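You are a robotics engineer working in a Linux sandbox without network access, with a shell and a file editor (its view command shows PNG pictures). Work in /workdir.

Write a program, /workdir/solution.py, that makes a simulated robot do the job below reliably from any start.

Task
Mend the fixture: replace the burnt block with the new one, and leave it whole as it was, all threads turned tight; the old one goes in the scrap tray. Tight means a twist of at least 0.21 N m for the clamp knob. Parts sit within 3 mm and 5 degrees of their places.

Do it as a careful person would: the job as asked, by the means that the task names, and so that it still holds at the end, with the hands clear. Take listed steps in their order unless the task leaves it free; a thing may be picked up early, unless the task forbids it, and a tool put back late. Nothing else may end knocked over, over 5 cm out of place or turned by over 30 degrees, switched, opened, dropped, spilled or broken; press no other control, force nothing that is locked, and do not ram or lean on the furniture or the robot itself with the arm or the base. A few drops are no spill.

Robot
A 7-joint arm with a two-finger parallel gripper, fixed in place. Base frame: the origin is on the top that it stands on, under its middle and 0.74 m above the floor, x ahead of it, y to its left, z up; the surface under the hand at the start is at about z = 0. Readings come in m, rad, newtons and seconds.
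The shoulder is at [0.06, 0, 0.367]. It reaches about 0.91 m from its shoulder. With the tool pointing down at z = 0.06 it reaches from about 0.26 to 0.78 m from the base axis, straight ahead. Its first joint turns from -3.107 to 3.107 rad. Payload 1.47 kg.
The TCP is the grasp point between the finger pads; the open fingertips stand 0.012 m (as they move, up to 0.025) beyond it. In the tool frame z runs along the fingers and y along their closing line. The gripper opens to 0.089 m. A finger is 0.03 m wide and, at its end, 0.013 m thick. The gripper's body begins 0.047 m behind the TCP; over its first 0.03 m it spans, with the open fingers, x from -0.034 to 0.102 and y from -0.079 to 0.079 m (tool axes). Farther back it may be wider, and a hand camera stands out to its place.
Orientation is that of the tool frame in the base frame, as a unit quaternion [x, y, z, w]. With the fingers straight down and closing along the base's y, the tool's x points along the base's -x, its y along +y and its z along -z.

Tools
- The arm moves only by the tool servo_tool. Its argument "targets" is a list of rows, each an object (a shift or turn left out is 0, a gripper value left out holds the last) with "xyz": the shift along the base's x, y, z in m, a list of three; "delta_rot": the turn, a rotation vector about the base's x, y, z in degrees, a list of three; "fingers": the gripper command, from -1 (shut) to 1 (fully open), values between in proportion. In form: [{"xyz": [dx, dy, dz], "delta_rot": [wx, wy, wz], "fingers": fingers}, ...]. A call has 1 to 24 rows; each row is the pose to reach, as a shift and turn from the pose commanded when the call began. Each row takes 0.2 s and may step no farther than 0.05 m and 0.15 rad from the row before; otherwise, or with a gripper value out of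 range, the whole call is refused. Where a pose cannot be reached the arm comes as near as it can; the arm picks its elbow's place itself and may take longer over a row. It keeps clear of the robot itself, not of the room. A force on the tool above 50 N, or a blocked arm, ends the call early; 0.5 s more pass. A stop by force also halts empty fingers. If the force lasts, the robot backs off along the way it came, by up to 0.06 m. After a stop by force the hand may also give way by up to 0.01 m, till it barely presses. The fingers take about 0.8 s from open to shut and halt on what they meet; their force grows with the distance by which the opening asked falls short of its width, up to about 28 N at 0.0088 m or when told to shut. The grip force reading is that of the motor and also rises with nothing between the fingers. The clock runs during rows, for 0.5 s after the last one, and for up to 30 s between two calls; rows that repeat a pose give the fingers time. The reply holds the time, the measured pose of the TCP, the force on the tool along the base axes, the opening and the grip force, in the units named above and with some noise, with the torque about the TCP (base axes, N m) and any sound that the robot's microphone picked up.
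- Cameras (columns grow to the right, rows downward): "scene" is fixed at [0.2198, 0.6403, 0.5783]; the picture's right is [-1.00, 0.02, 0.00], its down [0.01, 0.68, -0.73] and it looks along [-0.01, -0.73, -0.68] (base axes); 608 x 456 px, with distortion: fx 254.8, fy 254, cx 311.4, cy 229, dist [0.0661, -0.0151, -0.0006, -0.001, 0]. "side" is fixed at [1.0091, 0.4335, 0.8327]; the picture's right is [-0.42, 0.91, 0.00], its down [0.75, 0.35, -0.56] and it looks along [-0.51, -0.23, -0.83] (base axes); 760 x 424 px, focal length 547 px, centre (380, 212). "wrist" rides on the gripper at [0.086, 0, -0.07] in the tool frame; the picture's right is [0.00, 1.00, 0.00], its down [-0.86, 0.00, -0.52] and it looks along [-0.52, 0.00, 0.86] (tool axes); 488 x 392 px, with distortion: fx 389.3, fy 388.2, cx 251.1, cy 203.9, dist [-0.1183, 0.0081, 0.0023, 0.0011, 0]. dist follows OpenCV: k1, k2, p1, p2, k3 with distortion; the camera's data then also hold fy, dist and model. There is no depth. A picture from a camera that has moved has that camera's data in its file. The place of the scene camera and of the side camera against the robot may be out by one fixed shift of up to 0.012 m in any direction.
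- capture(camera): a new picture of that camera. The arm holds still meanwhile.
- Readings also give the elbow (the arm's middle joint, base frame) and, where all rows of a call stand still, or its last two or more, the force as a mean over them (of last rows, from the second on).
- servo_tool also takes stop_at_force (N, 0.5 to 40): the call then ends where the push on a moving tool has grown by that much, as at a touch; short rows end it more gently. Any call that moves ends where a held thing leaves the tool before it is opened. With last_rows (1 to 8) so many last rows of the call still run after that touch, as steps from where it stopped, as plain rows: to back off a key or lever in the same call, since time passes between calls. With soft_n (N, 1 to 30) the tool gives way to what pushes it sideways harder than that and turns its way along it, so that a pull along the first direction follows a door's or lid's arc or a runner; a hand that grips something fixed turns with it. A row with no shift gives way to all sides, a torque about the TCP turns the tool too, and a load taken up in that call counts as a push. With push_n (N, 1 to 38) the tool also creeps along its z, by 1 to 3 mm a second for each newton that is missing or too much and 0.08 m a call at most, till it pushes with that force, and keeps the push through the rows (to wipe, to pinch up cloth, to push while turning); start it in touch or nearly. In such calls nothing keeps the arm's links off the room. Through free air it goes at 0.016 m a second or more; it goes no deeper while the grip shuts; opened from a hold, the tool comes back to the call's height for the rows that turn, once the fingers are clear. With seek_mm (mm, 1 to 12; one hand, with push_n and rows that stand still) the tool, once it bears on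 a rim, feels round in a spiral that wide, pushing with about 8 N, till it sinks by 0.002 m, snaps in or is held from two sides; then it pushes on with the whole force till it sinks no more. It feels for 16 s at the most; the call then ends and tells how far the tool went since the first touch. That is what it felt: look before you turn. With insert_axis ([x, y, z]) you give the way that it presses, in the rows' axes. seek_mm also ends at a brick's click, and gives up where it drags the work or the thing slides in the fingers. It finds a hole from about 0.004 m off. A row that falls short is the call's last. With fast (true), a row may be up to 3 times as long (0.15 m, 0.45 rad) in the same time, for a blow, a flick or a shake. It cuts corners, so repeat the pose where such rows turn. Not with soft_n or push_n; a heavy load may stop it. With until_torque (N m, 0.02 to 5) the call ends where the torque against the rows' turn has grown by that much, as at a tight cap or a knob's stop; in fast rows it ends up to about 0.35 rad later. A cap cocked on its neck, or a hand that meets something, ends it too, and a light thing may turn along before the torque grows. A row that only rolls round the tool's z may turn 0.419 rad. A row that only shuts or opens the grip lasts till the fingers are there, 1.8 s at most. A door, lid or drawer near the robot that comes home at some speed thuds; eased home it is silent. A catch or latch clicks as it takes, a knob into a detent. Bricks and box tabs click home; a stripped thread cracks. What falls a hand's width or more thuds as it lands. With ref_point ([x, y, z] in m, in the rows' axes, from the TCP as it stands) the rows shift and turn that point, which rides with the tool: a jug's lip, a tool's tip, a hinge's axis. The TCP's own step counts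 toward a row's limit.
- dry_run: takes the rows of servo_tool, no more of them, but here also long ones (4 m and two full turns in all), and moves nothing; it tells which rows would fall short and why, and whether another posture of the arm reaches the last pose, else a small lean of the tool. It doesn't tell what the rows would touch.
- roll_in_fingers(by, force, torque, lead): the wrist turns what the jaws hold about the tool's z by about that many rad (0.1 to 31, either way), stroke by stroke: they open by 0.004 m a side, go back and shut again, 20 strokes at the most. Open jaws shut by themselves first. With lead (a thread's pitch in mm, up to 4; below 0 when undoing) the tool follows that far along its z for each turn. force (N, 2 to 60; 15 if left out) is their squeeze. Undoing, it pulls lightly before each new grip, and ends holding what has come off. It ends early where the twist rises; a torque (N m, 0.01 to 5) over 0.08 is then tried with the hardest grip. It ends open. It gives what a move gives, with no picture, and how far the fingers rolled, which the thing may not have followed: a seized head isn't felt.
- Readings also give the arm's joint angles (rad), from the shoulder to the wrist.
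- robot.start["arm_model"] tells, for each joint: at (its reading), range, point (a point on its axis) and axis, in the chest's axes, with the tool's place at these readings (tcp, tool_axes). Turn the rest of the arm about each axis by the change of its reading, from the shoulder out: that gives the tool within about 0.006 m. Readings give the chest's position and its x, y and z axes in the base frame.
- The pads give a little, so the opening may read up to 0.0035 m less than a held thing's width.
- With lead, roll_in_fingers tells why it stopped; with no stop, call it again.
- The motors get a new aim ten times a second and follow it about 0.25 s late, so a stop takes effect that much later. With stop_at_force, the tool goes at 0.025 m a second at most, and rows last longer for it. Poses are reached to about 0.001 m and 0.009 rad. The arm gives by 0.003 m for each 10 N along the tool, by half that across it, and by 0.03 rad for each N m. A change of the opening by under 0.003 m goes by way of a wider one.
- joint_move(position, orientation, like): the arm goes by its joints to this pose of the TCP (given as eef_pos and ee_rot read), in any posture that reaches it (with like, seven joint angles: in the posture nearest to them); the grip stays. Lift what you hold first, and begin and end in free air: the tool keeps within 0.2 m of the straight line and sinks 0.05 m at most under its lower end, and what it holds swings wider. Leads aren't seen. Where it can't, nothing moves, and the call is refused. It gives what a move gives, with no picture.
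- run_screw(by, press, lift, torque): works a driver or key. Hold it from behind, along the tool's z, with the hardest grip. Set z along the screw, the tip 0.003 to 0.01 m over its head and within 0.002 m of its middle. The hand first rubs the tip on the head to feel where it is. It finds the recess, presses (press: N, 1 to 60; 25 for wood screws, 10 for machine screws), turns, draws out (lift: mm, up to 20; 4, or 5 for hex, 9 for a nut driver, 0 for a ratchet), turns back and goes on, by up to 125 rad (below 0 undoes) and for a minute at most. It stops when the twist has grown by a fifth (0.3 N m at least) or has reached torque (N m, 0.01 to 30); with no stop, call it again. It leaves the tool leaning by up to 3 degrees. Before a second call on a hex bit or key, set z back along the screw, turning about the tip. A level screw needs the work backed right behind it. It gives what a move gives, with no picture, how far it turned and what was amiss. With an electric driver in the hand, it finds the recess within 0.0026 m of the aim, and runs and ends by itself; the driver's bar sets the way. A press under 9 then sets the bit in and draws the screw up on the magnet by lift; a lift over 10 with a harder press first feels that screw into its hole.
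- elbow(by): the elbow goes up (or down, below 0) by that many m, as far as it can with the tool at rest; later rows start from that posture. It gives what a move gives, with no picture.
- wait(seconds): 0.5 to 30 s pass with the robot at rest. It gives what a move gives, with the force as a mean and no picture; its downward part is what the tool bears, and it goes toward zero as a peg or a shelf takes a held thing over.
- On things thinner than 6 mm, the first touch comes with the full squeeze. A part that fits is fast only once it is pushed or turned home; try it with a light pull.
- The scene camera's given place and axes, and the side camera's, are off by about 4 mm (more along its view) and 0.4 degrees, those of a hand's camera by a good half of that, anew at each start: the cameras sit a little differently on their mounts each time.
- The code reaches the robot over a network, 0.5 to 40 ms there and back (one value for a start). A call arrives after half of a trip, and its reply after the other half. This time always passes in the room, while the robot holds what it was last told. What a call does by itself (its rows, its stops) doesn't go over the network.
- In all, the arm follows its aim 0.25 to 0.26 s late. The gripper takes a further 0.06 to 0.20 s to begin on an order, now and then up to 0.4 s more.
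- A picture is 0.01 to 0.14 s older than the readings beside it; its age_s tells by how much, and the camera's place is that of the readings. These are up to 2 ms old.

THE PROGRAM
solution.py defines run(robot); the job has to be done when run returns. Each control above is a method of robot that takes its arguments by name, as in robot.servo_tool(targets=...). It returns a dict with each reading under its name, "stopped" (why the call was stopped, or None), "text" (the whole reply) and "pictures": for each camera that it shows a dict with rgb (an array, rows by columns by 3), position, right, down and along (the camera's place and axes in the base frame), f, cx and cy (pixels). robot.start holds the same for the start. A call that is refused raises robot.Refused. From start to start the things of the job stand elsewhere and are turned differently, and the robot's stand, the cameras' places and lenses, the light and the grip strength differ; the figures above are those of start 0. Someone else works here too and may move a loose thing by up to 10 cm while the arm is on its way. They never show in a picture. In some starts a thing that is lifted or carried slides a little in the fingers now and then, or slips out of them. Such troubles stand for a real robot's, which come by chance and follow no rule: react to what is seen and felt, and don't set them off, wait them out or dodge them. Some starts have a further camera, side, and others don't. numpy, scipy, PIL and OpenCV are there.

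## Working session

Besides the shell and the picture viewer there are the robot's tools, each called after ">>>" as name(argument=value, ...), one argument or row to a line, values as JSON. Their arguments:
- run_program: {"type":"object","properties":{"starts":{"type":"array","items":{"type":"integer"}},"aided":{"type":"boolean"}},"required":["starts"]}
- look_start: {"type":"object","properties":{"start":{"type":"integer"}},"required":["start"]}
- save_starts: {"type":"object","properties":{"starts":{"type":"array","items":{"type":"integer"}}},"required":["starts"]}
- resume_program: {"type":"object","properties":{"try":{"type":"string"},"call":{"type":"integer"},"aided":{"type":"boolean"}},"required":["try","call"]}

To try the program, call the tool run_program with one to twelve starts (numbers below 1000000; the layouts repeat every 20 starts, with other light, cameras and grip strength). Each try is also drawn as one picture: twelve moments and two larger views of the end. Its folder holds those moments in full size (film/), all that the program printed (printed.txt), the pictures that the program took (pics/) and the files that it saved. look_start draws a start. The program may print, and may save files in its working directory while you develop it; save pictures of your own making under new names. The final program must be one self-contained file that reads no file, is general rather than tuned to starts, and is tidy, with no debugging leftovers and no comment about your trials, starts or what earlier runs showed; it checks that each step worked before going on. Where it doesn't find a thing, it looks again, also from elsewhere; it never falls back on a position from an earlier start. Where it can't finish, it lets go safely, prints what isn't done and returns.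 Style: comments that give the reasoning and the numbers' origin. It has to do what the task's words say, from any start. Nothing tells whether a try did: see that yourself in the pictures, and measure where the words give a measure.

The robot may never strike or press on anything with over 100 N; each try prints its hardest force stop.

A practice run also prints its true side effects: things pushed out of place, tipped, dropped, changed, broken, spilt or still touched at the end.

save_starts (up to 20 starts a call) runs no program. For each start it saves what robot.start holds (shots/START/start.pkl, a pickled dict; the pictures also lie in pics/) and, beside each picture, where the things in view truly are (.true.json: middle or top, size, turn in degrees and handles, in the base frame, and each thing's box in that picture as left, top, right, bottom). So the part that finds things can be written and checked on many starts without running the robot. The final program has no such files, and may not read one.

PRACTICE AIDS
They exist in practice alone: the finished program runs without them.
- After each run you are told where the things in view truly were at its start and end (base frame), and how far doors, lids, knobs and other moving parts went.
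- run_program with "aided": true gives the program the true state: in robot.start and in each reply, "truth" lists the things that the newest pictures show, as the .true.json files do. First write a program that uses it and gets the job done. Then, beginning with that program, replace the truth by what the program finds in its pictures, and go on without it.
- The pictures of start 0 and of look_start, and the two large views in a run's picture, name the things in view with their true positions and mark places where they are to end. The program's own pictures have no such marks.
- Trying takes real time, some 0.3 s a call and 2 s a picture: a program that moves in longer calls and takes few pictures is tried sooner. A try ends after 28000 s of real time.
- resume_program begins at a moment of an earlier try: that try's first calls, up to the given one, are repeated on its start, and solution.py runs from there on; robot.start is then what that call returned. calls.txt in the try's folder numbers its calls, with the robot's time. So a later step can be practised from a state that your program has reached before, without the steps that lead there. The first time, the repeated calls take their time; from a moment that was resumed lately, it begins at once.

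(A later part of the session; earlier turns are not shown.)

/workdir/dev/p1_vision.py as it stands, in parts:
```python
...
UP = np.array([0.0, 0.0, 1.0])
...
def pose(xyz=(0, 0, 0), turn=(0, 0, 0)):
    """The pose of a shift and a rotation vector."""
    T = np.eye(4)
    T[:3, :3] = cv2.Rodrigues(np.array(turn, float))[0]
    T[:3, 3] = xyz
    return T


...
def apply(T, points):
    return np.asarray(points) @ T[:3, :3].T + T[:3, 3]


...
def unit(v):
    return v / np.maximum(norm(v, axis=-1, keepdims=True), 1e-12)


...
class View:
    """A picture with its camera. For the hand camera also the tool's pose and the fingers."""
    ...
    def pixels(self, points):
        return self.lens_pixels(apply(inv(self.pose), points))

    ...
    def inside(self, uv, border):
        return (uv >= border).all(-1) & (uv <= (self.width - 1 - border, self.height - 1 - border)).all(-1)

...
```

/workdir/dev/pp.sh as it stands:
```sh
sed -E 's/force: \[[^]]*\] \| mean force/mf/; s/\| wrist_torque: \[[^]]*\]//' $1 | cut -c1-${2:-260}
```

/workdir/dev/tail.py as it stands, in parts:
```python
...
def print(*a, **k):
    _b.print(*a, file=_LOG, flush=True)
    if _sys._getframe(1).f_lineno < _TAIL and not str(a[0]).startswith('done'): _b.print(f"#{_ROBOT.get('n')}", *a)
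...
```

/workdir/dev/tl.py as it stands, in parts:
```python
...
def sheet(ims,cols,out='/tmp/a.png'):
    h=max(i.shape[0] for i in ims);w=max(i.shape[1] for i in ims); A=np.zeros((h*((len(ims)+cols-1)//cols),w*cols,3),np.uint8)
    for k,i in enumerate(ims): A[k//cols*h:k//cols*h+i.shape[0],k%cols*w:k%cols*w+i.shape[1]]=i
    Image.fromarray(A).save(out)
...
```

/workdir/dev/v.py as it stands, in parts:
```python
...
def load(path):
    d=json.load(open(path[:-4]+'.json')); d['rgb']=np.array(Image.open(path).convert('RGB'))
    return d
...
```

>>> run_program(
  starts=[1,2,3,4,5,6],
  aided=true,
)

```text
start 1: the program ran to its end; ended at 322 s after 102 calls; force stops 0; side effects: none; picture: runs/013_start1/film.png
truly, at the start (base frame, m): block middle [0.25, 0.428, 0.026], turned 90.0 degrees; block middle [0.278, 0.273, 0.013], turned 7.0 degrees; guide plate middle [0.25, 0.48, 0.036], turned 90.0 degrees; clamp knob middle [0.25, 0.48, 0.057], turned 90.0 degrees; burnt block middle [0.25, 0.532, 0.026], turned 90.0 degrees; scrap top [0.24, 0.752, 0.004], turned 103.0 degrees; exchange stand middle [0.339, 0.253, 0.005], turned 90.0 degrees; fixture leaflet middle [-0.019, 0.557, 0.133], turned 99.0 degrees
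truly, at the end (base frame, m): block middle [0.25, 0.428, 0.026], turned 90.0 degrees; block middle [0.278, 0.273, 0.013], turned 7.0 degrees; guide plate middle [0.37, 0.521, 0.006], turned 90.0 degrees; clamp knob middle [0.371, 0.381, 0.015], turned 46.0 degrees; burnt block middle [0.151, 0.532, 0.01], turned 90.0 degrees; scrap top [0.24, 0.752, 0.004], turned 103.0 degrees; fixture leaflet middle [-0.019, 0.557, 0.133], turned 99.0 degrees; scrap tray middle [0.24, 0.752, 0.014], turned 103.0 degrees
#95 there is no room to set the burnt block down; trying again
#95 there is no room to set the burnt block down; trying again
#95 there is no room to set the burnt block down; trying again
#95 there is no room to set the burnt block down; trying again
#95 there is no room to set the burnt block down; trying again
#95 there is no room to set the burnt block down; trying again
#95 there is no room to set the burnt block down; trying again
#95 there is no room to set the burnt block down; trying again
#95 there is no room to set the burnt block down; trying again
#95 there is no room to set the burnt block down; trying again
#95 there is no room to set the burnt block down; trying again
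#95 there is no room to set the burnt block down; trying again
#95 there is no room to set the burnt block down; trying again
#95 there is no room to set the burnt block down; trying again
#95 there is no room to set the burnt block down; trying again
#95 there is no room to set the burnt block down; trying again
#95 Stopped, as it kept going wrong. Not done: scrap the burnt block, fit the new block, put the plate on, put the knob on and tighten it.
cpu 22 calls 102

start 2: the program ran to its end; ended at 753 s after 326 calls; force stops 0; side effects: none; picture: runs/013_start2/film.png
truly, at the start (base frame, m): block middle [0.572, 0.25, 0.026], turned -180.0 degrees; block middle [0.537, 0.164, 0.01], turned 9.0 degrees; guide plate middle [0.52, 0.25, 0.036], turned -180.0 degrees; clamp knob middle [0.52, 0.25, 0.057], turned -180.0 degrees; burnt block middle [0.468, 0.25, 0.026], turned -180.0 degrees; scrap top [0.297, 0.347, 0.004], turned -159.0 degrees; scrap tray middle [0.297, 0.347, 0.014], turned -159.0 degrees
truly, at the end (base frame, m): block middle [0.572, 0.25, 0.026], turned 180.0 degrees; block middle [0.468, 0.25, 0.026], turned 0.0 degrees; guide plate middle [0.52, 0.251, 0.036], turned 179.0 degrees; clamp knob middle [0.52, 0.25, 0.057], turned 60.0 degrees; burnt block middle [0.297, 0.349, 0.014], turned 21.0 degrees; scrap top [0.297, 0.347, 0.004], turned -159.0 degrees; fixture leaflet middle [0.598, -0.009, 0.133], turned 172.0 degrees; exchange stand middle [0.732, 0.196, 0.005], turned 147.0 degrees; scrap tray middle [0.297, 0.347, 0.014], turned -159.0 degrees
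#127 the new block is no longer as it was; trying again
#132 the new block is no longer as it was; trying again
#137 the new block is no longer as it was; trying again
#146 the fingers did not get hold of the new block; trying again
#153 the new block is no longer as it was; trying again
#158 the new block is no longer as it was; trying again
#325 The fixture is mended; the knob took 0.39 N m.
cpu 46 calls 326

start 3: the program ran to its end; ended at 319 s after 95 calls; force stops 0; side effects: none; picture: runs/013_start3/film.png
truly, at the start (base frame, m): block middle [0.2, 0.378, 0.026], turned 90.0 degrees; block middle [0.316, 0.388, 0.01], turned -76.0 degrees; guide plate middle [0.2, 0.43, 0.036], turned 90.0 degrees; clamp knob middle [0.2, 0.43, 0.057], turned 90.0 degrees; burnt block middle [0.2, 0.482, 0.026], turned 90.0 degrees; scrap top [0.21, 0.735, 0.004], turned 89.0 degrees; exchange stand middle [0.146, 0.219, 0.005], turned 81.0 degrees
truly, at the end (base frame, m): block middle [0.2, 0.378, 0.026], turned 90.0 degrees; block middle [0.316, 0.388, 0.01], turned -76.0 degrees; guide plate middle [0.062, 0.589, 0.006], turned 90.0 degrees; clamp knob middle [0.06, 0.43, 0.015], turned 58.0 degrees; burnt block middle [0.32, 0.502, 0.01], turned 90.0 degrees; scrap top [0.21, 0.735, 0.004], turned 89.0 degrees; scrap tray middle [0.21, 0.735, 0.014], turned 89.0 degrees
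#88 there is no room to set the burnt block down; trying again
#88 there is no room to set the burnt block down; trying again
#88 there is no room to set the burnt block down; trying again
#88 there is no room to set the burnt block down; trying again
#88 there is no room to set the burnt block down; trying again
#88 there is no room to set the burnt block down; trying again
#88 there is no room to set the burnt block down; trying again
#88 there is no room to set the burnt block down; trying again
#88 there is no room to set the burnt block down; trying again
#88 there is no room to set the burnt block down; trying again
#88 there is no room to set the burnt block down; trying again
#88 there is no room to set the burnt block down; trying again
#88 there is no room to set the burnt block down; trying again
#88 there is no room to set the burnt block down; trying again
#88 there is no room to set the burnt block down; trying again
#88 there is no room to set the burnt block down; trying again
#88 Stopped, as it kept going wrong. Not done: scrap the burnt block, fit the new block, put the plate on, put the knob on and tighten it.
cpu 22 calls 95

start 4: the program ran to its end; ended at 325 s after 100 calls; force stops 0; side effects: none; picture: runs/013_start4/film.png
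truly, at the start (base frame, m): block middle [0.25, 0.428, 0.026], turned 90.0 degrees; block middle [0.277, 0.143, 0.01], turned -31.0 degrees; guide plate middle [0.25, 0.48, 0.036], turned 90.0 degrees; clamp knob middle [0.25, 0.48, 0.057], turned 90.0 degrees; burnt block middle [0.25, 0.532, 0.026], turned 90.0 degrees; scrap top [0.245, 0.716, 0.004], turned 82.0 degrees; fixture leaflet middle [-0.05, 0.426, 0.133], turned 108.0 degrees
truly, at the end (base frame, m): block middle [0.25, 0.428, 0.026], turned 90.0 degrees; block middle [0.277, 0.143, 0.01], turned -31.0 degrees; guide plate middle [0.371, 0.48, 0.006], turned 90.0 degrees; clamp knob middle [0.111, 0.54, 0.015], turned 70.0 degrees; burnt block middle [0.135, 0.45, 0.01], turned 89.0 degrees; scrap top [0.245, 0.716, 0.004], turned 82.0 degrees; fixture leaflet middle [-0.05, 0.426, 0.133], turned 108.0 degrees; exchange stand middle [0.176, 0.301, 0.005], turned 110.0 degrees
#93 there is no room to set the burnt block down; trying again
#93 there is no room to set the burnt block down; trying again
#93 there is no room to set the burnt block down; trying again
#93 there is no room to set the burnt block down; trying again
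#93 there is no room to set the burnt block down; trying again
#93 there is no room to set the burnt block down; trying again
#93 there is no room to set the burnt block down; trying again
#93 there is no room to set the burnt block down; trying again
#93 there is no room to set the burnt block down; trying again
#93 there is no room to set the burnt block down; trying again
#93 there is no room to set the burnt block down; trying again
#93 there is no room to set the burnt block down; trying again
#93 there is no room to set the burnt block down; trying again
#93 there is no room to set the burnt block down; trying again
#93 there is no room to set the burnt block down; trying again
#93 there is no room to set the burnt block down; trying again
#93 Stopped, as it kept going wrong. Not done: scrap the burnt block, fit the new block, put the plate on, put the knob on and tighten it.
cpu 21 calls 100

start 5: the program ran to its end; ended at 659 s after 230 calls; force stops 0; side effects: none; picture: runs/013_start5/film.png
truly, at the start (base frame, m): block middle [0.2, -0.522, 0.026], turned 90.0 degrees; block middle [0.215, -0.662, 0.01], turned -8.0 degrees; guide plate middle [0.2, -0.47, 0.036], turned 90.0 degrees; clamp knob middle [0.2, -0.47, 0.057], turned 90.0 degrees; burnt block middle [0.2, -0.418, 0.026], turned 90.0 degrees; scrap top [0.1, -0.209, 0.004], turned 55.0 degrees; scrap tray middle [0.1, -0.209, 0.014], turned 55.0 degrees
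truly, at the end (base frame, m): block middle [0.2, -0.522, 0.026], turned 90.0 degrees; block middle [0.2, -0.418, 0.026], turned -90.0 degrees; guide plate middle [0.199, -0.47, 0.036], turned 90.0 degrees; clamp knob middle [0.2, -0.47, 0.057], turned 1.0 degrees; burnt block middle [0.095, -0.234, 0.014], turned 51.0 degrees; scrap top [0.1, -0.209, 0.004], turned 55.0 degrees; fixture leaflet middle [-0.04, -0.586, 0.133], turned 87.0 degrees
#83 the burnt block is no longer as it was; trying again
#229 The fixture is mended; the knob took 0.36 N m.
cpu 35 calls 230

start 6: the program ran to its end; ended at 813 s after 330 calls; force stops 0; side effects: none; picture: runs/013_start6/film.png
truly, at the start (base frame, m): block middle [0.522, 0.2, 0.026], turned -180.0 degrees; block middle [0.74, -0.007, 0.01], turned -166.0 degrees; guide plate middle [0.47, 0.2, 0.036], turned -180.0 degrees; clamp knob middle [0.47, 0.2, 0.057], turned -180.0 degrees; burnt block middle [0.418, 0.2, 0.026], turned -180.0 degrees; scrap top [0.279, 0.227, 0.004], turned -177.0 degrees; fixture leaflet middle [0.442, -0.022, 0.133], turned 176.0 degrees
truly, at the end (base frame, m): block middle [0.522, 0.2, 0.026], turned 180.0 degrees; block middle [0.418, 0.2, 0.026], turned 180.0 degrees; guide plate middle [0.469, 0.2, 0.036], turned 179.0 degrees; clamp knob middle [0.47, 0.2, 0.057], turned 130.0 degrees; burnt block middle [0.276, 0.235, 0.014], turned 90.0 degrees; scrap top [0.277, 0.236, 0.004], turned -179.0 degrees; fixture leaflet middle [0.425, 0.024, 0.133], turned 163.0 degrees; scrap tray middle [0.277, 0.236, 0.014], turned -179.0 degrees
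#96 the burnt block is no longer as it was; trying again
#134 the fingers did not get hold of the new block; trying again
#145 the fingers did not get hold of the new block; trying again
#150 the hand did not get to [ 0.74  -0.006  0.052]: it fell short; trying again
#165 the fingers did not get hold of the new block; trying again
#175 the fingers did not get hold of the new block; trying again
#231 the fingers did not get hold of the new block; trying again
#238 the new block is no longer as it was; trying again
#329 The fixture is mended; the knob took 0.36 N m.
cpu 47 calls 330
```

```bash
cd /workdir; ls runs/013_start6; bash dev/pp.sh runs/013_start6/log.txt 330 | grep -v "servo_tool {} \[.*grasp_force: 0.[0-9]$" | sed -n '1,8p;28,110p'
```

```text
calls.txt
film
film.png
log.txt
pics
printed.txt
solution.py
   #3 t=3.3 elbow {'by': 0.08631185545009945} [0.4519, -0.1012, 0.3699] j7 2.68 force: [0.4, -0.4, 0.4]  | width: 0.0889 | grasp_force: 0.1
 survey: frame [469.5, 200.1, -0.0] yaw -0.3 tilt 0.0  ERR [-0.5, 0.1, -0.0] dyaw -0.3 truetilt 0 corr [ 0.6  1.8 -3. ] [-0.28 -0.25  0.52] 
  leaflet [443.1, -22.9, -0.0] yaw 176.3 tilt 0.0 
  tray [279.8, 223.5, 0.0] yaw 2.0 tilt 0.0 
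  new [744.1, -11.4, 0.0] yaw 13.0 tilt 0.0 pocket -52
done: find the fixture, the new block and the tray
      like 1.00 edges 1.00 colour 0.94
 #21 recognise knob 1.00 [470.1, 199.6, 43.1] yaw 3.1 tilt 0.0 ERR [0.1, -0.4, 1.1] dyaw 3.1 truetilt 0
      like 1.00 edges 1.00 colour 0.87
 #64 recognise guide plate 1.00 [469.7, 200.0, 30.0] yaw -0.2 tilt 0.0 ERR [-0.3, 0.0, -0.0] dyaw -0.2 truetilt 0
      like 0.95 edges 0.95 colour 0.83
 #68 close_on guide plate [469.7, 200.2, 30.0] yaw -0.2 tilt 0.0 ERR [-0.3, 0.2, -0.0] dyaw -0.2 truetilt 0 lean [ 0.  0. -0.] twist 0.46 w 0.054
   #76 settled [-0.4  0.1  0.2] [-0.   0.2 -0.1]
   #77 t=282.1 servo_tool {} [0.4694, 0.2002, 0.0549] j7 0.17 mf: [0.13, 0.07, -0.04]  | width: 0.0542 | grasp_force: 27.5
      like 0.97 edges 0.97 colour 0.84
 #81 grip guide plate True [ 1.4  0.1 25.2] pitch -0.1 ERR [0.7, 0.2, -0.3] dyaw -0.2 truetilt 0
   #83 t=293.5 servo_tool {'stop_at_force': 4} [0.0687, 0.3398, 0.0252] j7 1.27 force: [0.9, -1.3, 1.8]  | width: 0.0542 | grasp_force: 27.6 | stopped in row 5: the force on the tool changed by as much as was asked; the commanded pose now lies on the row's line, as far along as the tool got
 #83 let_go guide plate [70.2, 339.8, -0.0] yaw -0.2 tilt 0.4
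      like 1.00 edges 1.00 colour 0.86
 #87 recognise guide plate 1.00 [68.9, 339.8, 0.0] yaw -0.3 tilt 0.0 ERR [-1.1, -0.2, 0.0] dyaw -0.3 truetilt 0
done: take the plate off
      like 0.86 edges 0.86 colour 0.90
 #89 recognise burnt block 0.86 [418.1, 198.6, 20.4] yaw -0.2 tilt 0.0 ERR [0.1, -1.4, 4.4] dyaw -0.2 truetilt 0
      like 0.67 edges 0.67 colour 1.00
 #91 recognise scrap tray 0.67 [278.4, 226.7, -0.0] yaw 2.6 tilt 0.0 ERR [-0.6, -0.3, -0.0] dyaw -0.4 truetilt 0
   #95 t=319.7 elbow {'by': 0.08429195093325625} [0.4174, 0.1995, 0.0763] j7 -2.20 force: [-0.3, 0.2, -0.1]  | width: 0.0494 | grasp_force: 0.0
      like 0.48 edges 0.48 colour 0.84
the burnt block is no longer as it was; trying again
      like 0.80 edges 0.80 colour 0.91
 #99 recognise burnt block 0.80 [418.2, 201.2, 18.7] yaw -0.3 tilt 0.0 ERR [0.2, 1.2, 2.7] dyaw -0.3 truetilt 0
   #101 t=329.3 elbow {'by': 0.031135256312879056} [0.2777, 0.2262, 0.1842] j7 -1.62 force: [-0.3, -0.2, -0.2]  | width: 0.0596 | grasp_force: 0.1
      like 0.68 edges 0.68 colour 1.00
 #102 recognise scrap tray 0.68 [279.2, 227.0, -0.0] yaw 1.7 tilt 0.0 ERR [0.2, -0.0, -0.0] dyaw -1.3 truetilt 0
   #105 t=336.2 elbow {'by': 0.027914527822638924} [0.4191, 0.2007, 0.0738] j7 -2.16 force: [0.6, -0.8, 0.1]  | width: 0.0495 | grasp_force: 0.0
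      like 0.71 edges 0.71 colour 0.93
 #106 close_on burnt block [416.8, 200.4, 16.9] yaw -0.4 tilt 0.0 ERR [-1.2, 0.4, 0.9] dyaw -0.4 truetilt 0 lean [ 0.  0. -0.] twist -2.62 w 0.030
   #109 settled [ 0.4  0.1 -0.1] [-0.1 -0.1 -0.3]
   #110 t=341.5 servo_tool {} [0.4168, 0.1998, 0.0487] j7 -1.94 mf: [-0.77, 0.03, 0.19]  | width: 0.03 | grasp_force: 28.9
   #113 t=348.6 elbow {'by': 0.022678428912285775} [0.2801, 0.227, 0.0795] j7 -0.24 force: [-0.1, 0.1, -0.2]  | width: 0.03 | grasp_force: 28.0
      like 0.80 edges 0.80 colour 0.94
 #114 grip burnt block True [-1.4  0.1 33.3] pitch 0.3 ERR [0.2, -0.2, -0.8] dyaw -0.6 truetilt 0
   #116 t=352.1 servo_tool {'stop_at_force': 4} [0.2786, 0.2285, 0.0368] j7 0.17 force: [-0.2, -0.7, 1.4]  | width: 0.03 | grasp_force: 28.0 | stopped in row 10: the force on the tool changed by as much as was asked; the commanded pose now lies on the row's line, as far along as the tool got
 #116 let_go burnt block [278.7, 227.3, 3.5] yaw -88.1 tilt 0.1
      like 0.77 edges 0.77 colour 0.93
 #120 recognise burnt block 0.77 [276.7, 226.1, 0.0] yaw -88.1 tilt 0.0 ERR [-2.3, -0.9, -4.0] dyaw -0.1 truetilt 0
      like 0.66 edges 0.66 colour 0.99
 #122 recognise scrap tray 0.66 [278.3, 226.6, -0.0] yaw 2.1 tilt 0.0 ERR [-0.7, -0.4, -0.0] dyaw -0.9 truetilt 0
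done: scrap the burnt block
   #125 t=370.4 elbow {'by': 0.035153825789368986} [0.7441, -0.0108, 0.1101] j7 0.59 force: [0.4, -0.5, 0.8]  | width: 0.0502 | grasp_force: 0.0
      like 0.99 edges 0.99 colour 0.92
 #126 recognise new block 0.99 [739.8, -6.0, -0.0] yaw 13.4 tilt 0.0 ERR [-0.2, 1.0, -0.0] dyaw -0.6 truetilt 0
   #129 t=377.1 elbow {'by': 0.038638892490248156} [0.7397, -0.0061, 0.0549] j7 -0.14 force: [-0.1, 0.1, 0.0]  | width: 0.0502 | grasp_force: 0.0
      like 0.92 edges 0.92 colour 0.93
 #130 close_on new block [739.9, -6.0, -0.0] yaw 13.5 tilt 0.0 ERR [-0.1, 1.0, -0.0] dyaw -0.5 truetilt 0 lean [ 0.  0. -0.] twist -0.24 w 0.030
   #133 t=382.4 servo_tool {'stop_at_force': 6} [0.7519, -0.0012, 0.0566] j7 -0.00 force: [-0.5, 0.0, -0.7]  | width: 0.0502 | grasp_force: 0.1 | the forearm leant on something, up to 52 N | hardest press of base, trunk or arm so far: 52 N | stopped in row 2: the arm was blocked (forearm on something outside); the commanded pose
   #133 settled [12.   4.8 24.9] [-0.3 -1.8 -0. ]
the fingers did not get hold of the new block; trying again
   #136 t=388.1 elbow {'by': 0.03375632936711348} [0.7396, -0.0067, 0.1099] j7 0.66 force: [-0.2, 0.5, 0.7]  | width: 0.0502 | grasp_force: 0.1 | hardest press of base, trunk or arm so far: 52 N
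      like 0.99 edges 0.99 colour 0.93
 #137 recognise new block 0.99 [739.8, -6.2, -0.0] yaw 13.4 tilt 0.0 ERR [-0.2, 0.8, -0.0] dyaw -0.6 truetilt 0
   #138 t=389.3 servo_tool {} [0.7396, -0.0066, 0.11] j7 0.67 mf: [0.0, 0.02, -0.08]  | width: 0.0502 | grasp_force: 0.1 | hardest press of base, trunk or arm so far: 52 N
   #140 t=393.7 elbow {'by': 0.03807257342350012} [0.7397, -0.0065, 0.0546] j7 -0.14 force: [0.3, -0.2, 0.1]  | width: 0.0502 | grasp_force: 0.0 | hardest press of base, trunk or arm so far: 52 N
      like 0.87 edges 0.87 colour 0.93
 #141 close_on new block [739.7, -6.2, -0.0] yaw 13.5 tilt 0.0 ERR [-0.3, 0.8, -0.0] dyaw -0.5 truetilt 0 lean [ 0.  0. -0.] twist -0.24 w 0.030
   #144 t=398.9 servo_tool {'stop_at_force': 6} [0.7489, -0.0061, 0.0456] j7 -0.01 force: [0.1, 0.8, 0.2]  | width: 0.0502 | grasp_force: 0.0 | the forearm leant on something, up to 47 N | hardest press of base, trunk or arm so far: 52 N | stopped in row 2: the arm was blocked (forearm on something outside); the commanded pose i
   #144 settled [ 9.2  0.1 13.9] [-0.1 -1.5  0.2]
the fingers did not get hold of the new block; trying again
   #147 t=404.6 elbow {'by': 0.033773293372167223} [0.7389, -0.0062, 0.1093] j7 0.67 force: [0.8, 0.2, 0.3]  | width: 0.0502 | grasp_force: 0.0 | hardest press of base, trunk or arm so far: 52 N
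      like 1.00 edges 1.00 colour 0.94
 #148 recognise new block 1.00 [739.9, -5.8, -0.0] yaw 13.4 tilt 0.0 ERR [-0.1, 1.2, -0.0] dyaw -0.6 truetilt 0
   #149 t=406.9 servo_tool {} [0.7389, -0.006, 0.1092] j7 0.67 mf: [0.16, 0.01, 0.05]  | width: 0.0642 | grasp_force: 0.0 | hardest press of base, trunk or arm so far: 52 N
the hand did not get to [ 0.74  -0.006  0.052]: it fell short; trying again
   #153 t=417.4 elbow {'by': 0.0357378710184163} [0.74, -0.0065, 0.2997] j7 1.06 force: [-1.1, 0.8, 0.1]  | width: 0.0642 | grasp_force: 0.1 | out of reach, approached as far as the arm can: row 1 | hardest press of base, trunk or arm so far: 52 N
   #154 t=418.5 elbow {'by': 0.023980886820416436} [0.7396, -0.0058, 0.3002] j7 0.96 force: [-0.3, -0.3, 0.5]  | width: 0.0642 | grasp_force: 0.0 | hardest press of base, trunk or arm so far: 52 N
   #157 t=422.7 elbow {'by': 0.02934864585662683} [0.7376, -0.0055, 0.1592] j7 0.69 force: [-0.1, -0.3, -0.3]  | width: 0.0642 | grasp_force: 0.0 | hardest press of base, trunk or arm so far: 52 N
      like 0.99 edges 0.99 colour 0.93
 #158 recognise new block 0.99 [739.4, -6.5, -0.0] yaw 13.5 tilt 0.0 ERR [-0.6, 0.5, -0.0] dyaw -0.5 truetilt 0
   #159 t=424.6 servo_tool {} [0.7375, -0.0052, 0.1588] j7 0.69 mf: [0.12, -0.06, -0.12]  | width: 0.0501 | grasp_force: 0.0 | hardest press of base, trunk or arm so far: 52 N
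   #161 t=429.4 elbow {'by': 0.04011655330667635} [0.7389, -0.0062, 0.0561] j7 -0.17 force: [0.3, 0.1, -0.8]  | width: 0.0501 | grasp_force: 0.0 | the forearm leant on something, up to 13 N | hardest press of base, trunk or arm so far: 52 N
      like 0.97 edges 0.97 colour 0.95
 #162 close_on new block [739.3, -6.1, -1.2] yaw 13.5 tilt 0.0 ERR [-0.7, 0.9, -1.2] dyaw -0.5 truetilt 0 lean [-0.  0.  0.] twist -0.24 w 0.030
   #164 t=433.9 servo_tool {'stop_at_force': 6} [0.7548, 0.0013, 0.0621] j7 -0.02 force: [0.2, -0.2, 0.1]  | width: 0.0501 | grasp_force: 0.0 | the forearm leant on something, up to 54 N | hardest press of base, trunk or arm so far: 53 N | stopped in row 5: the arm was blocked (forearm on something outside); the commanded pose i
   #164 settled [15.5  7.4 31.6] [-0.4 -2.4 -0.1]
the fingers did not get hold of the new block; trying again
   #167 t=438.3 elbow {'by': 0.034880580282678264} [0.7389, -0.0052, 0.1583] j7 0.12 force: [-0.6, 0.1, -0.4]  | width: 0.0501 | grasp_force: 0.0 | hardest press of base, trunk or arm so far: 53 N
      like 1.00 edges 1.00 colour 0.96
 #168 recognise new block 1.00 [739.6, -7.8, 0.0] yaw 13.4 tilt 0.0 ERR [-0.4, -0.8, 0.0] dyaw -0.6 truetilt 0
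   #169 t=440.3 servo_tool {} [0.7389, -0.0057, 0.158] j7 0.12 mf: [-0.13, -0.06, 0.04]  | width: 0.0641 | grasp_force: 0.0 | hardest press of base, trunk or arm so far: 53 N
   #171 t=447.1 elbow {'by': 0.0503497659823553} [0.7385, -0.0081, 0.0516] j7 -1.76 force: [0.6, 0.2, -0.3]  | width: 0.0641 | grasp_force: 0.0 | the forearm leant on something, up to 13 N | hardest press of base, trunk or arm so far: 53 N
      like 0.78 edges 0.78 colour 0.95
 #172 close_on new block [739.4, -7.7, -1.7] yaw 13.6 tilt 0.0 ERR [-0.6, -0.7, -1.7] dyaw -0.4 truetilt 0 lean [-0. -0.  0.] twist -1.82 w 0.044
```

View /workdir/runs/013_start6/film.png

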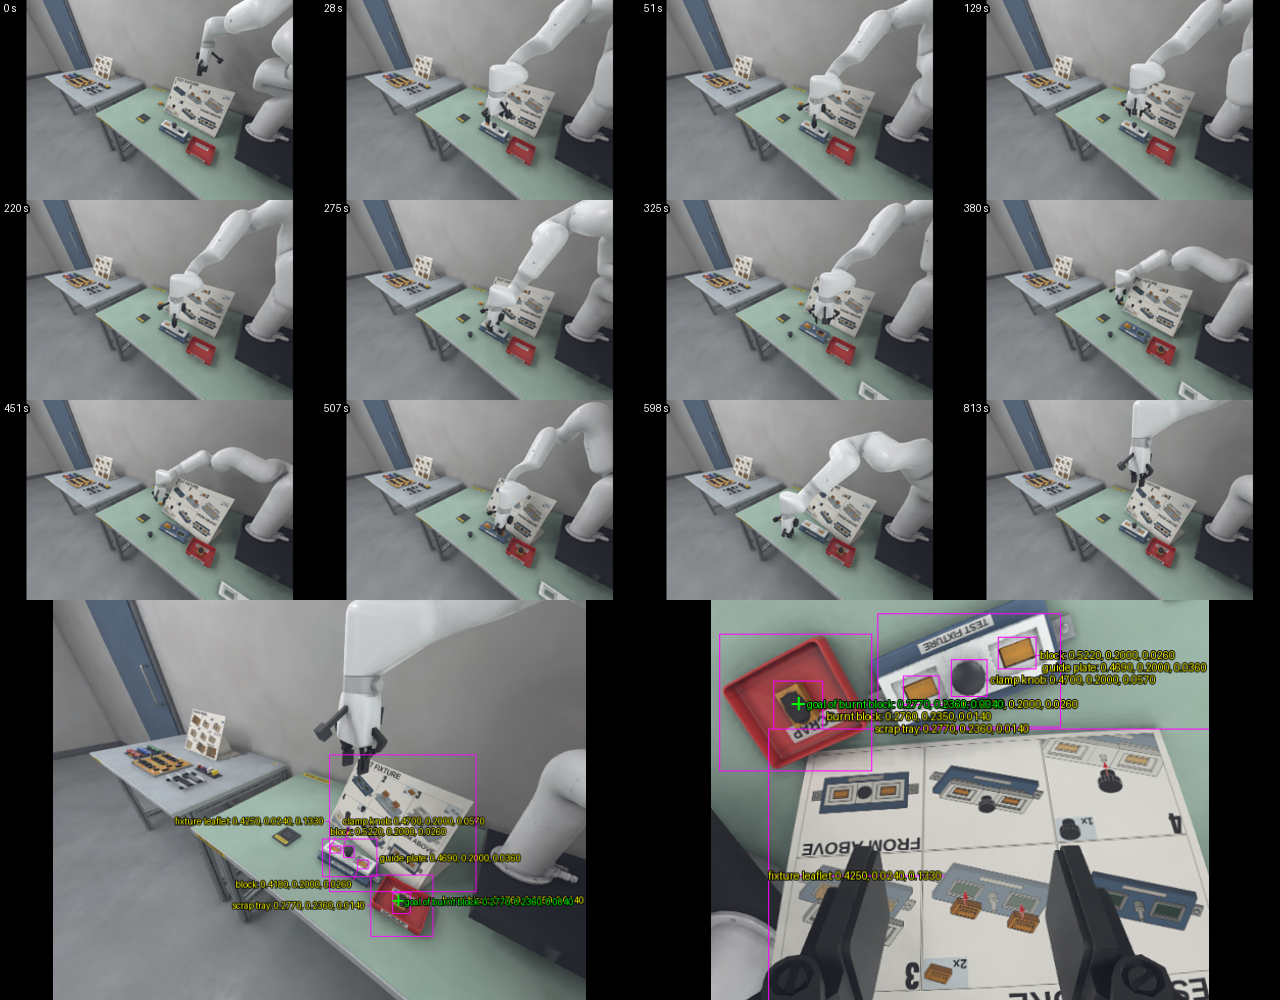

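```bash
cd /workdir; sed -n '125,135p' runs/013_start6/calls.txt | cut -c1-300; python3 - <<'E'
import pickle,numpy as np
for i in (0,6):
    s=pickle.load(open(f'shots/{i}/start.pkl','rb'))
    m=s['arm_model']; print(m if i==0 else ''); print(s['joint angles'], s['elbow'], s['eef_pos'])
for i in range(20):
    try: s=pickle.load(open(f'shots/{i}/start.pkl','rb'))
    except: continue
    print(i,s['joint angles'], s['elbow'], s['eef_pos'])
E
ls runs/013_start6/film
```

```text
125 370.4 s elbow
126 370.4 s capture
127 372.8 s servo_tool
128 375.9 s servo_tool
129 377.1 s elbow
130 377.1 s capture
131 379.3 s servo_tool
132 380.4 s servo_tool
133 382.4 s servo_tool
134 383.5 s servo_tool
135 387.0 s servo_tool
{'at': [0.31625, 0.07645, 0.29461, 2.03628, -0.02583, 1.03219, -2.51816], 'range': [[-3.05433, 3.05433], [-2.02458, 2.05949], [-3.05433, 3.05433], [-0.05236, 3.15905], [-3.05433, 3.05433], [-1.65806, 3.10669], [-3.05433, 3.05433]], 'point': [[0.06, 0.0, 0.0], [0.06, 0.0, 0.0], [0.0813, 0.007, 0.2922], [0.1241, 0.037, 0.2883], [0.3963, 0.2303, 0.1792], [0.3963, 0.2303, 0.1792], [0.458, 0.2746, 0.0822]], 'axis': [[0.0, 0.0, 1.0], [-0.3111, 0.9504, 0.0], [0.0725, 0.0237, 0.9971], [-0.5729, 0.8193, 0.0222], [0.697, 0.5012, -0.5129], [-0.5839, 0.8118, -0.0001], [0.0001, 0.0, -1.0]], 'slides': [False, False, False, False, False, False, False], 'tcp': [0.458, 0.2746, -0.0676], 'tool_axes': [[-1.0, -0.0001, -0.0001], [-0.0001, 1.0, 0.0], [0.0001, 0.0, -1.0]]}
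[0.316, 0.077, 0.295, 2.037, -0.026, 1.031, -2.519] [0.1229, 0.0383, 0.6548] [0.4581, 0.2746, 0.2994]

[-1.772, -0.885, 1.164, 2.183, 0.798, 1.457, 2.227] [0.1497, 0.1987, 0.5705] [0.4518, -0.1014, 0.3367]
0 [0.316, 0.077, 0.295, 2.037, -0.026, 1.031, -2.519] [0.1229, 0.0383, 0.6548] [0.4581, 0.2746, 0.2994]
1 [1.014, -0.143, 0.101, 2.091, 0.016, 1.194, -2.033] [0.0594, 0.012, 0.6623] [0.249, 0.3901, 0.3633]
2 [0.997, -0.012, 0.103, 2.033, 0.002, 1.122, -2.042] [0.0815, 0.0409, 0.6605] [0.2717, 0.4163, 0.3349]
3 [0.735, 0.033, 0.103, 2.011, -0.003, 1.098, -2.302] [0.1035, 0.0458, 0.6579] [0.381, 0.355, 0.3244]
4 [1.859, -0.026, 0.098, 2.005, 0.003, 1.161, -1.187] [0.042, 0.0413, 0.6642] [-0.1151, 0.4322, 0.3491]
5 [-0.904, -0.572, 0.099, 2.466, 0.058, 1.244, 2.302] [-0.0078, 0.0926, 0.6434] [0.2808, -0.2202, 0.3584]
6 [-1.772, -0.885, 1.164, 2.183, 0.798, 1.457, 2.227] [0.1497, 0.1987, 0.5705] [0.4518, -0.1014, 0.3367]
7 [-0.88, -0.393, 0.185, 2.443, 0.08, 1.087, 2.396] [0.0259, 0.0569, 0.6605] [0.3356, -0.2209, 0.3198]
8 [-1.379, -0.251, 0.065, 2.299, 0.019, 1.094, 1.817] [0.0601, 0.0251, 0.6664] [0.1621, -0.3806, 0.3286]
9 [0.771, -0.496, 0.113, 2.567, 0.061, 1.066, -2.3] [-0.0118, -0.0597, 0.6513] [0.2612, 0.2503, 0.3049]
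10 [1.271, -0.457, 0.105, 2.374, 0.049, 1.223, -1.794] [0.0292, -0.0766, 0.6541] [0.1205, 0.3377, 0.3622]
11 [1.206, 0.22, 0.129, 1.972, -0.035, 0.951, -1.791] [0.0967, 0.1091, 0.6416] [0.1846, 0.4994, 0.2588]
12 [0.091, 0.12, 0.41, 2.108, -0.061, 0.922, -2.608] [0.1404, 0.0297, 0.653] [0.4839, 0.2256, 0.2599]
13 [0.892, -0.412, 0.12, 2.351, 0.052, 1.201, -2.157] [0.0124, -0.0485, 0.657] [0.2424, 0.3045, 0.3579]
14 [-1.702, 0.239, -0.106, 1.908, 0.03, 0.997, 1.319] [0.0411, -0.1195, 0.6362] [-0.0602, -0.512, 0.2715]
15 [0.354, -0.031, 0.101, 2.023, 0.003, 1.15, -2.688] [0.0978, 0.0175, 0.6636] [0.4761, 0.2045, 0.3456]
16 [-1.475, -0.229, 0.075, 2.337, 0.019, 1.031, 1.731] [0.0611, 0.017, 0.6633] [0.1289, -0.3885, 0.3082]
17 [-1.604, -0.176, 0.077, 2.407, 0.017, 0.911, 1.602] [0.0655, -0.0007, 0.6645] [0.0775, -0.3941, 0.269]
18 [1.468, 1.073, -1.95, 2.215, 0.955, 1.545, 2.304] [0.1356, 0.2435, 0.5259] [0.4622, -0.0272, 0.3128]
19 [1.501, 1.066, -1.998, 2.166, 0.923, 1.6, 2.353] [0.1257, 0.2423, 0.5248] [0.4629, -0.01, 0.3376]
00_0s.png
01_28s.png
02_51s.png
03_129s.png
04_220s.png
05_275s.png
06_325s.png
07_380s.png
08_451s.png
09_507s.png
10_598s.png
11_813s.png
```

```bash
cd /workdir/dev; cat > t5.py <<'E'
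from tl import *
import sys
ims=[]
for i,cam in [(int(a.split(':')[0]),a.split(':')[1]) for a in sys.argv[1:]]:
    s=pickle.load(open(f'../shots/{i}/start.pkl','rb')); m=s['arm_model']
    if cam not in s['pictures']: continue
    v=View(s['pictures'][cam]); c=np.array([0,0,.367])
    P=np.array(m['point'])+c; A=np.array(m['axis'])
    wrist=P[4]; fa=A[4]; side=A[5]; tz=A[6]
    balls=[(wrist,.045),(wrist+.055*side,.045),(wrist-.08*fa+.045*side,.045),(wrist-.16*fa,.05),(wrist-.25*fa,.05),(P[3],.06),(P[6]-.1*tz,.045)]
    sc=2
    im=cv2.resize(v.rgb,None,fx=sc,fy=sc,interpolation=cv2.INTER_CUBIC)
    for k,(p,r) in enumerate(balls):
        d=apply(inv(v.pose),p); e=unit(p-v.pose[:3,3]); a=unit(np.cross(e,UP)); b=np.cross(e,a)
        ring=np.array([p+r*(a*np.cos(t)+b*np.sin(t)) for t in np.linspace(0,6.28,40)])
        cv2.polylines(im,[(v.pixels(ring)*sc).astype(np.int32)],True,[(255,0,0),(0,255,0),(0,0,255)][k%3],1)
    cc=(v.pixels(wrist-.03*fa)*sc).astype(int); w=260
    ims.append(np.array(Image.fromarray(im).crop((cc[0]-w,cc[1]-w,cc[0]+w,cc[1]+w))))
sheet(ims,3)
E
python3 - <<'E'
import pickle,sys
sys.path.insert(0,'.')
from tl import *
for i in range(40):
    try: s=pickle.load(open(f'../shots/{i}/start.pkl','rb'))
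    except: continue
    w=np.array(s['arm_model']['point'][4])+[0,0,.367]
    o=[]
    for cam in s['pictures']:
        if cam=='wrist':continue
        v=View(s['pictures'][cam]); uv=v.pixels(w)
        if v.inside(uv,40): o.append((cam,uv.round(),round(float(abs(unit(w-v.pose[:3,3])@s['arm_model']['axis'][5])),2)))
    if o: print(i,o)
E
```

```text
6 [('scene', array([435.,  63.]), 0.39)]
10 [('scene', array([322., 194.]), 0.51)]
12 [('side', array([316., 107.]), 0.73)]
15 [('scene', array([408.,  81.]), 0.93)]
28 [('scene', array([351.,  94.]), 0.99)]
32 [('scene', array([60., 98.]), 0.8)]
33 [('scene', array([419., 137.]), 0.71), ('side', array([353.,  58.]), 0.07)]
35 [('scene', array([548.,  84.]), 0.77)]
39 [('scene', array([319., 118.]), 0.49)]
```

```bash
cd /workdir/dev; python3 t5.py 33:side 6:scene 10:scene 39:scene 15:scene 12:side
```

```text
(no output)
```

View /tmp/a.png

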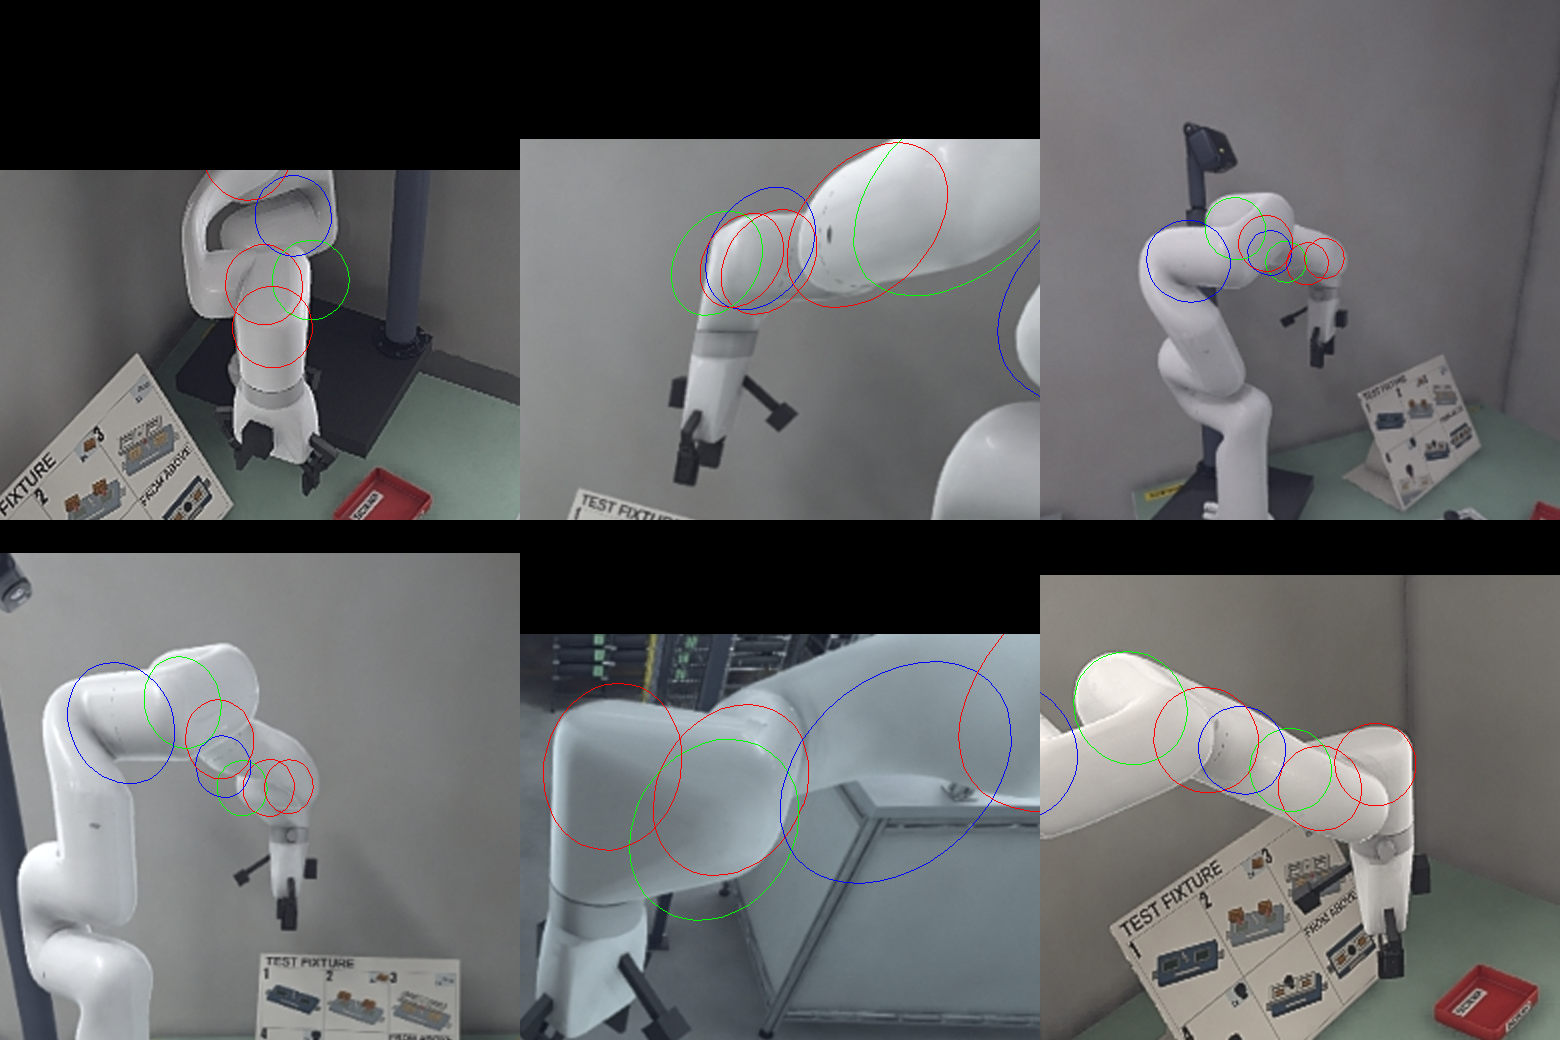

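```bash
cd /workdir/dev; sed -i 's/^    balls=.*/    balls=[(wrist-.055*side,.045),(wrist-.08*fa-.045*side,.045),(wrist-.16*fa-.02*side,.05),(wrist-.25*fa-.03*side,.055),(wrist-.33*fa-.05*side,.06)]/' t5.py; python3 t5.py 33:side 6:scene 33:scene 39:scene 35:scene 12:side
```

```text
(no output)
```

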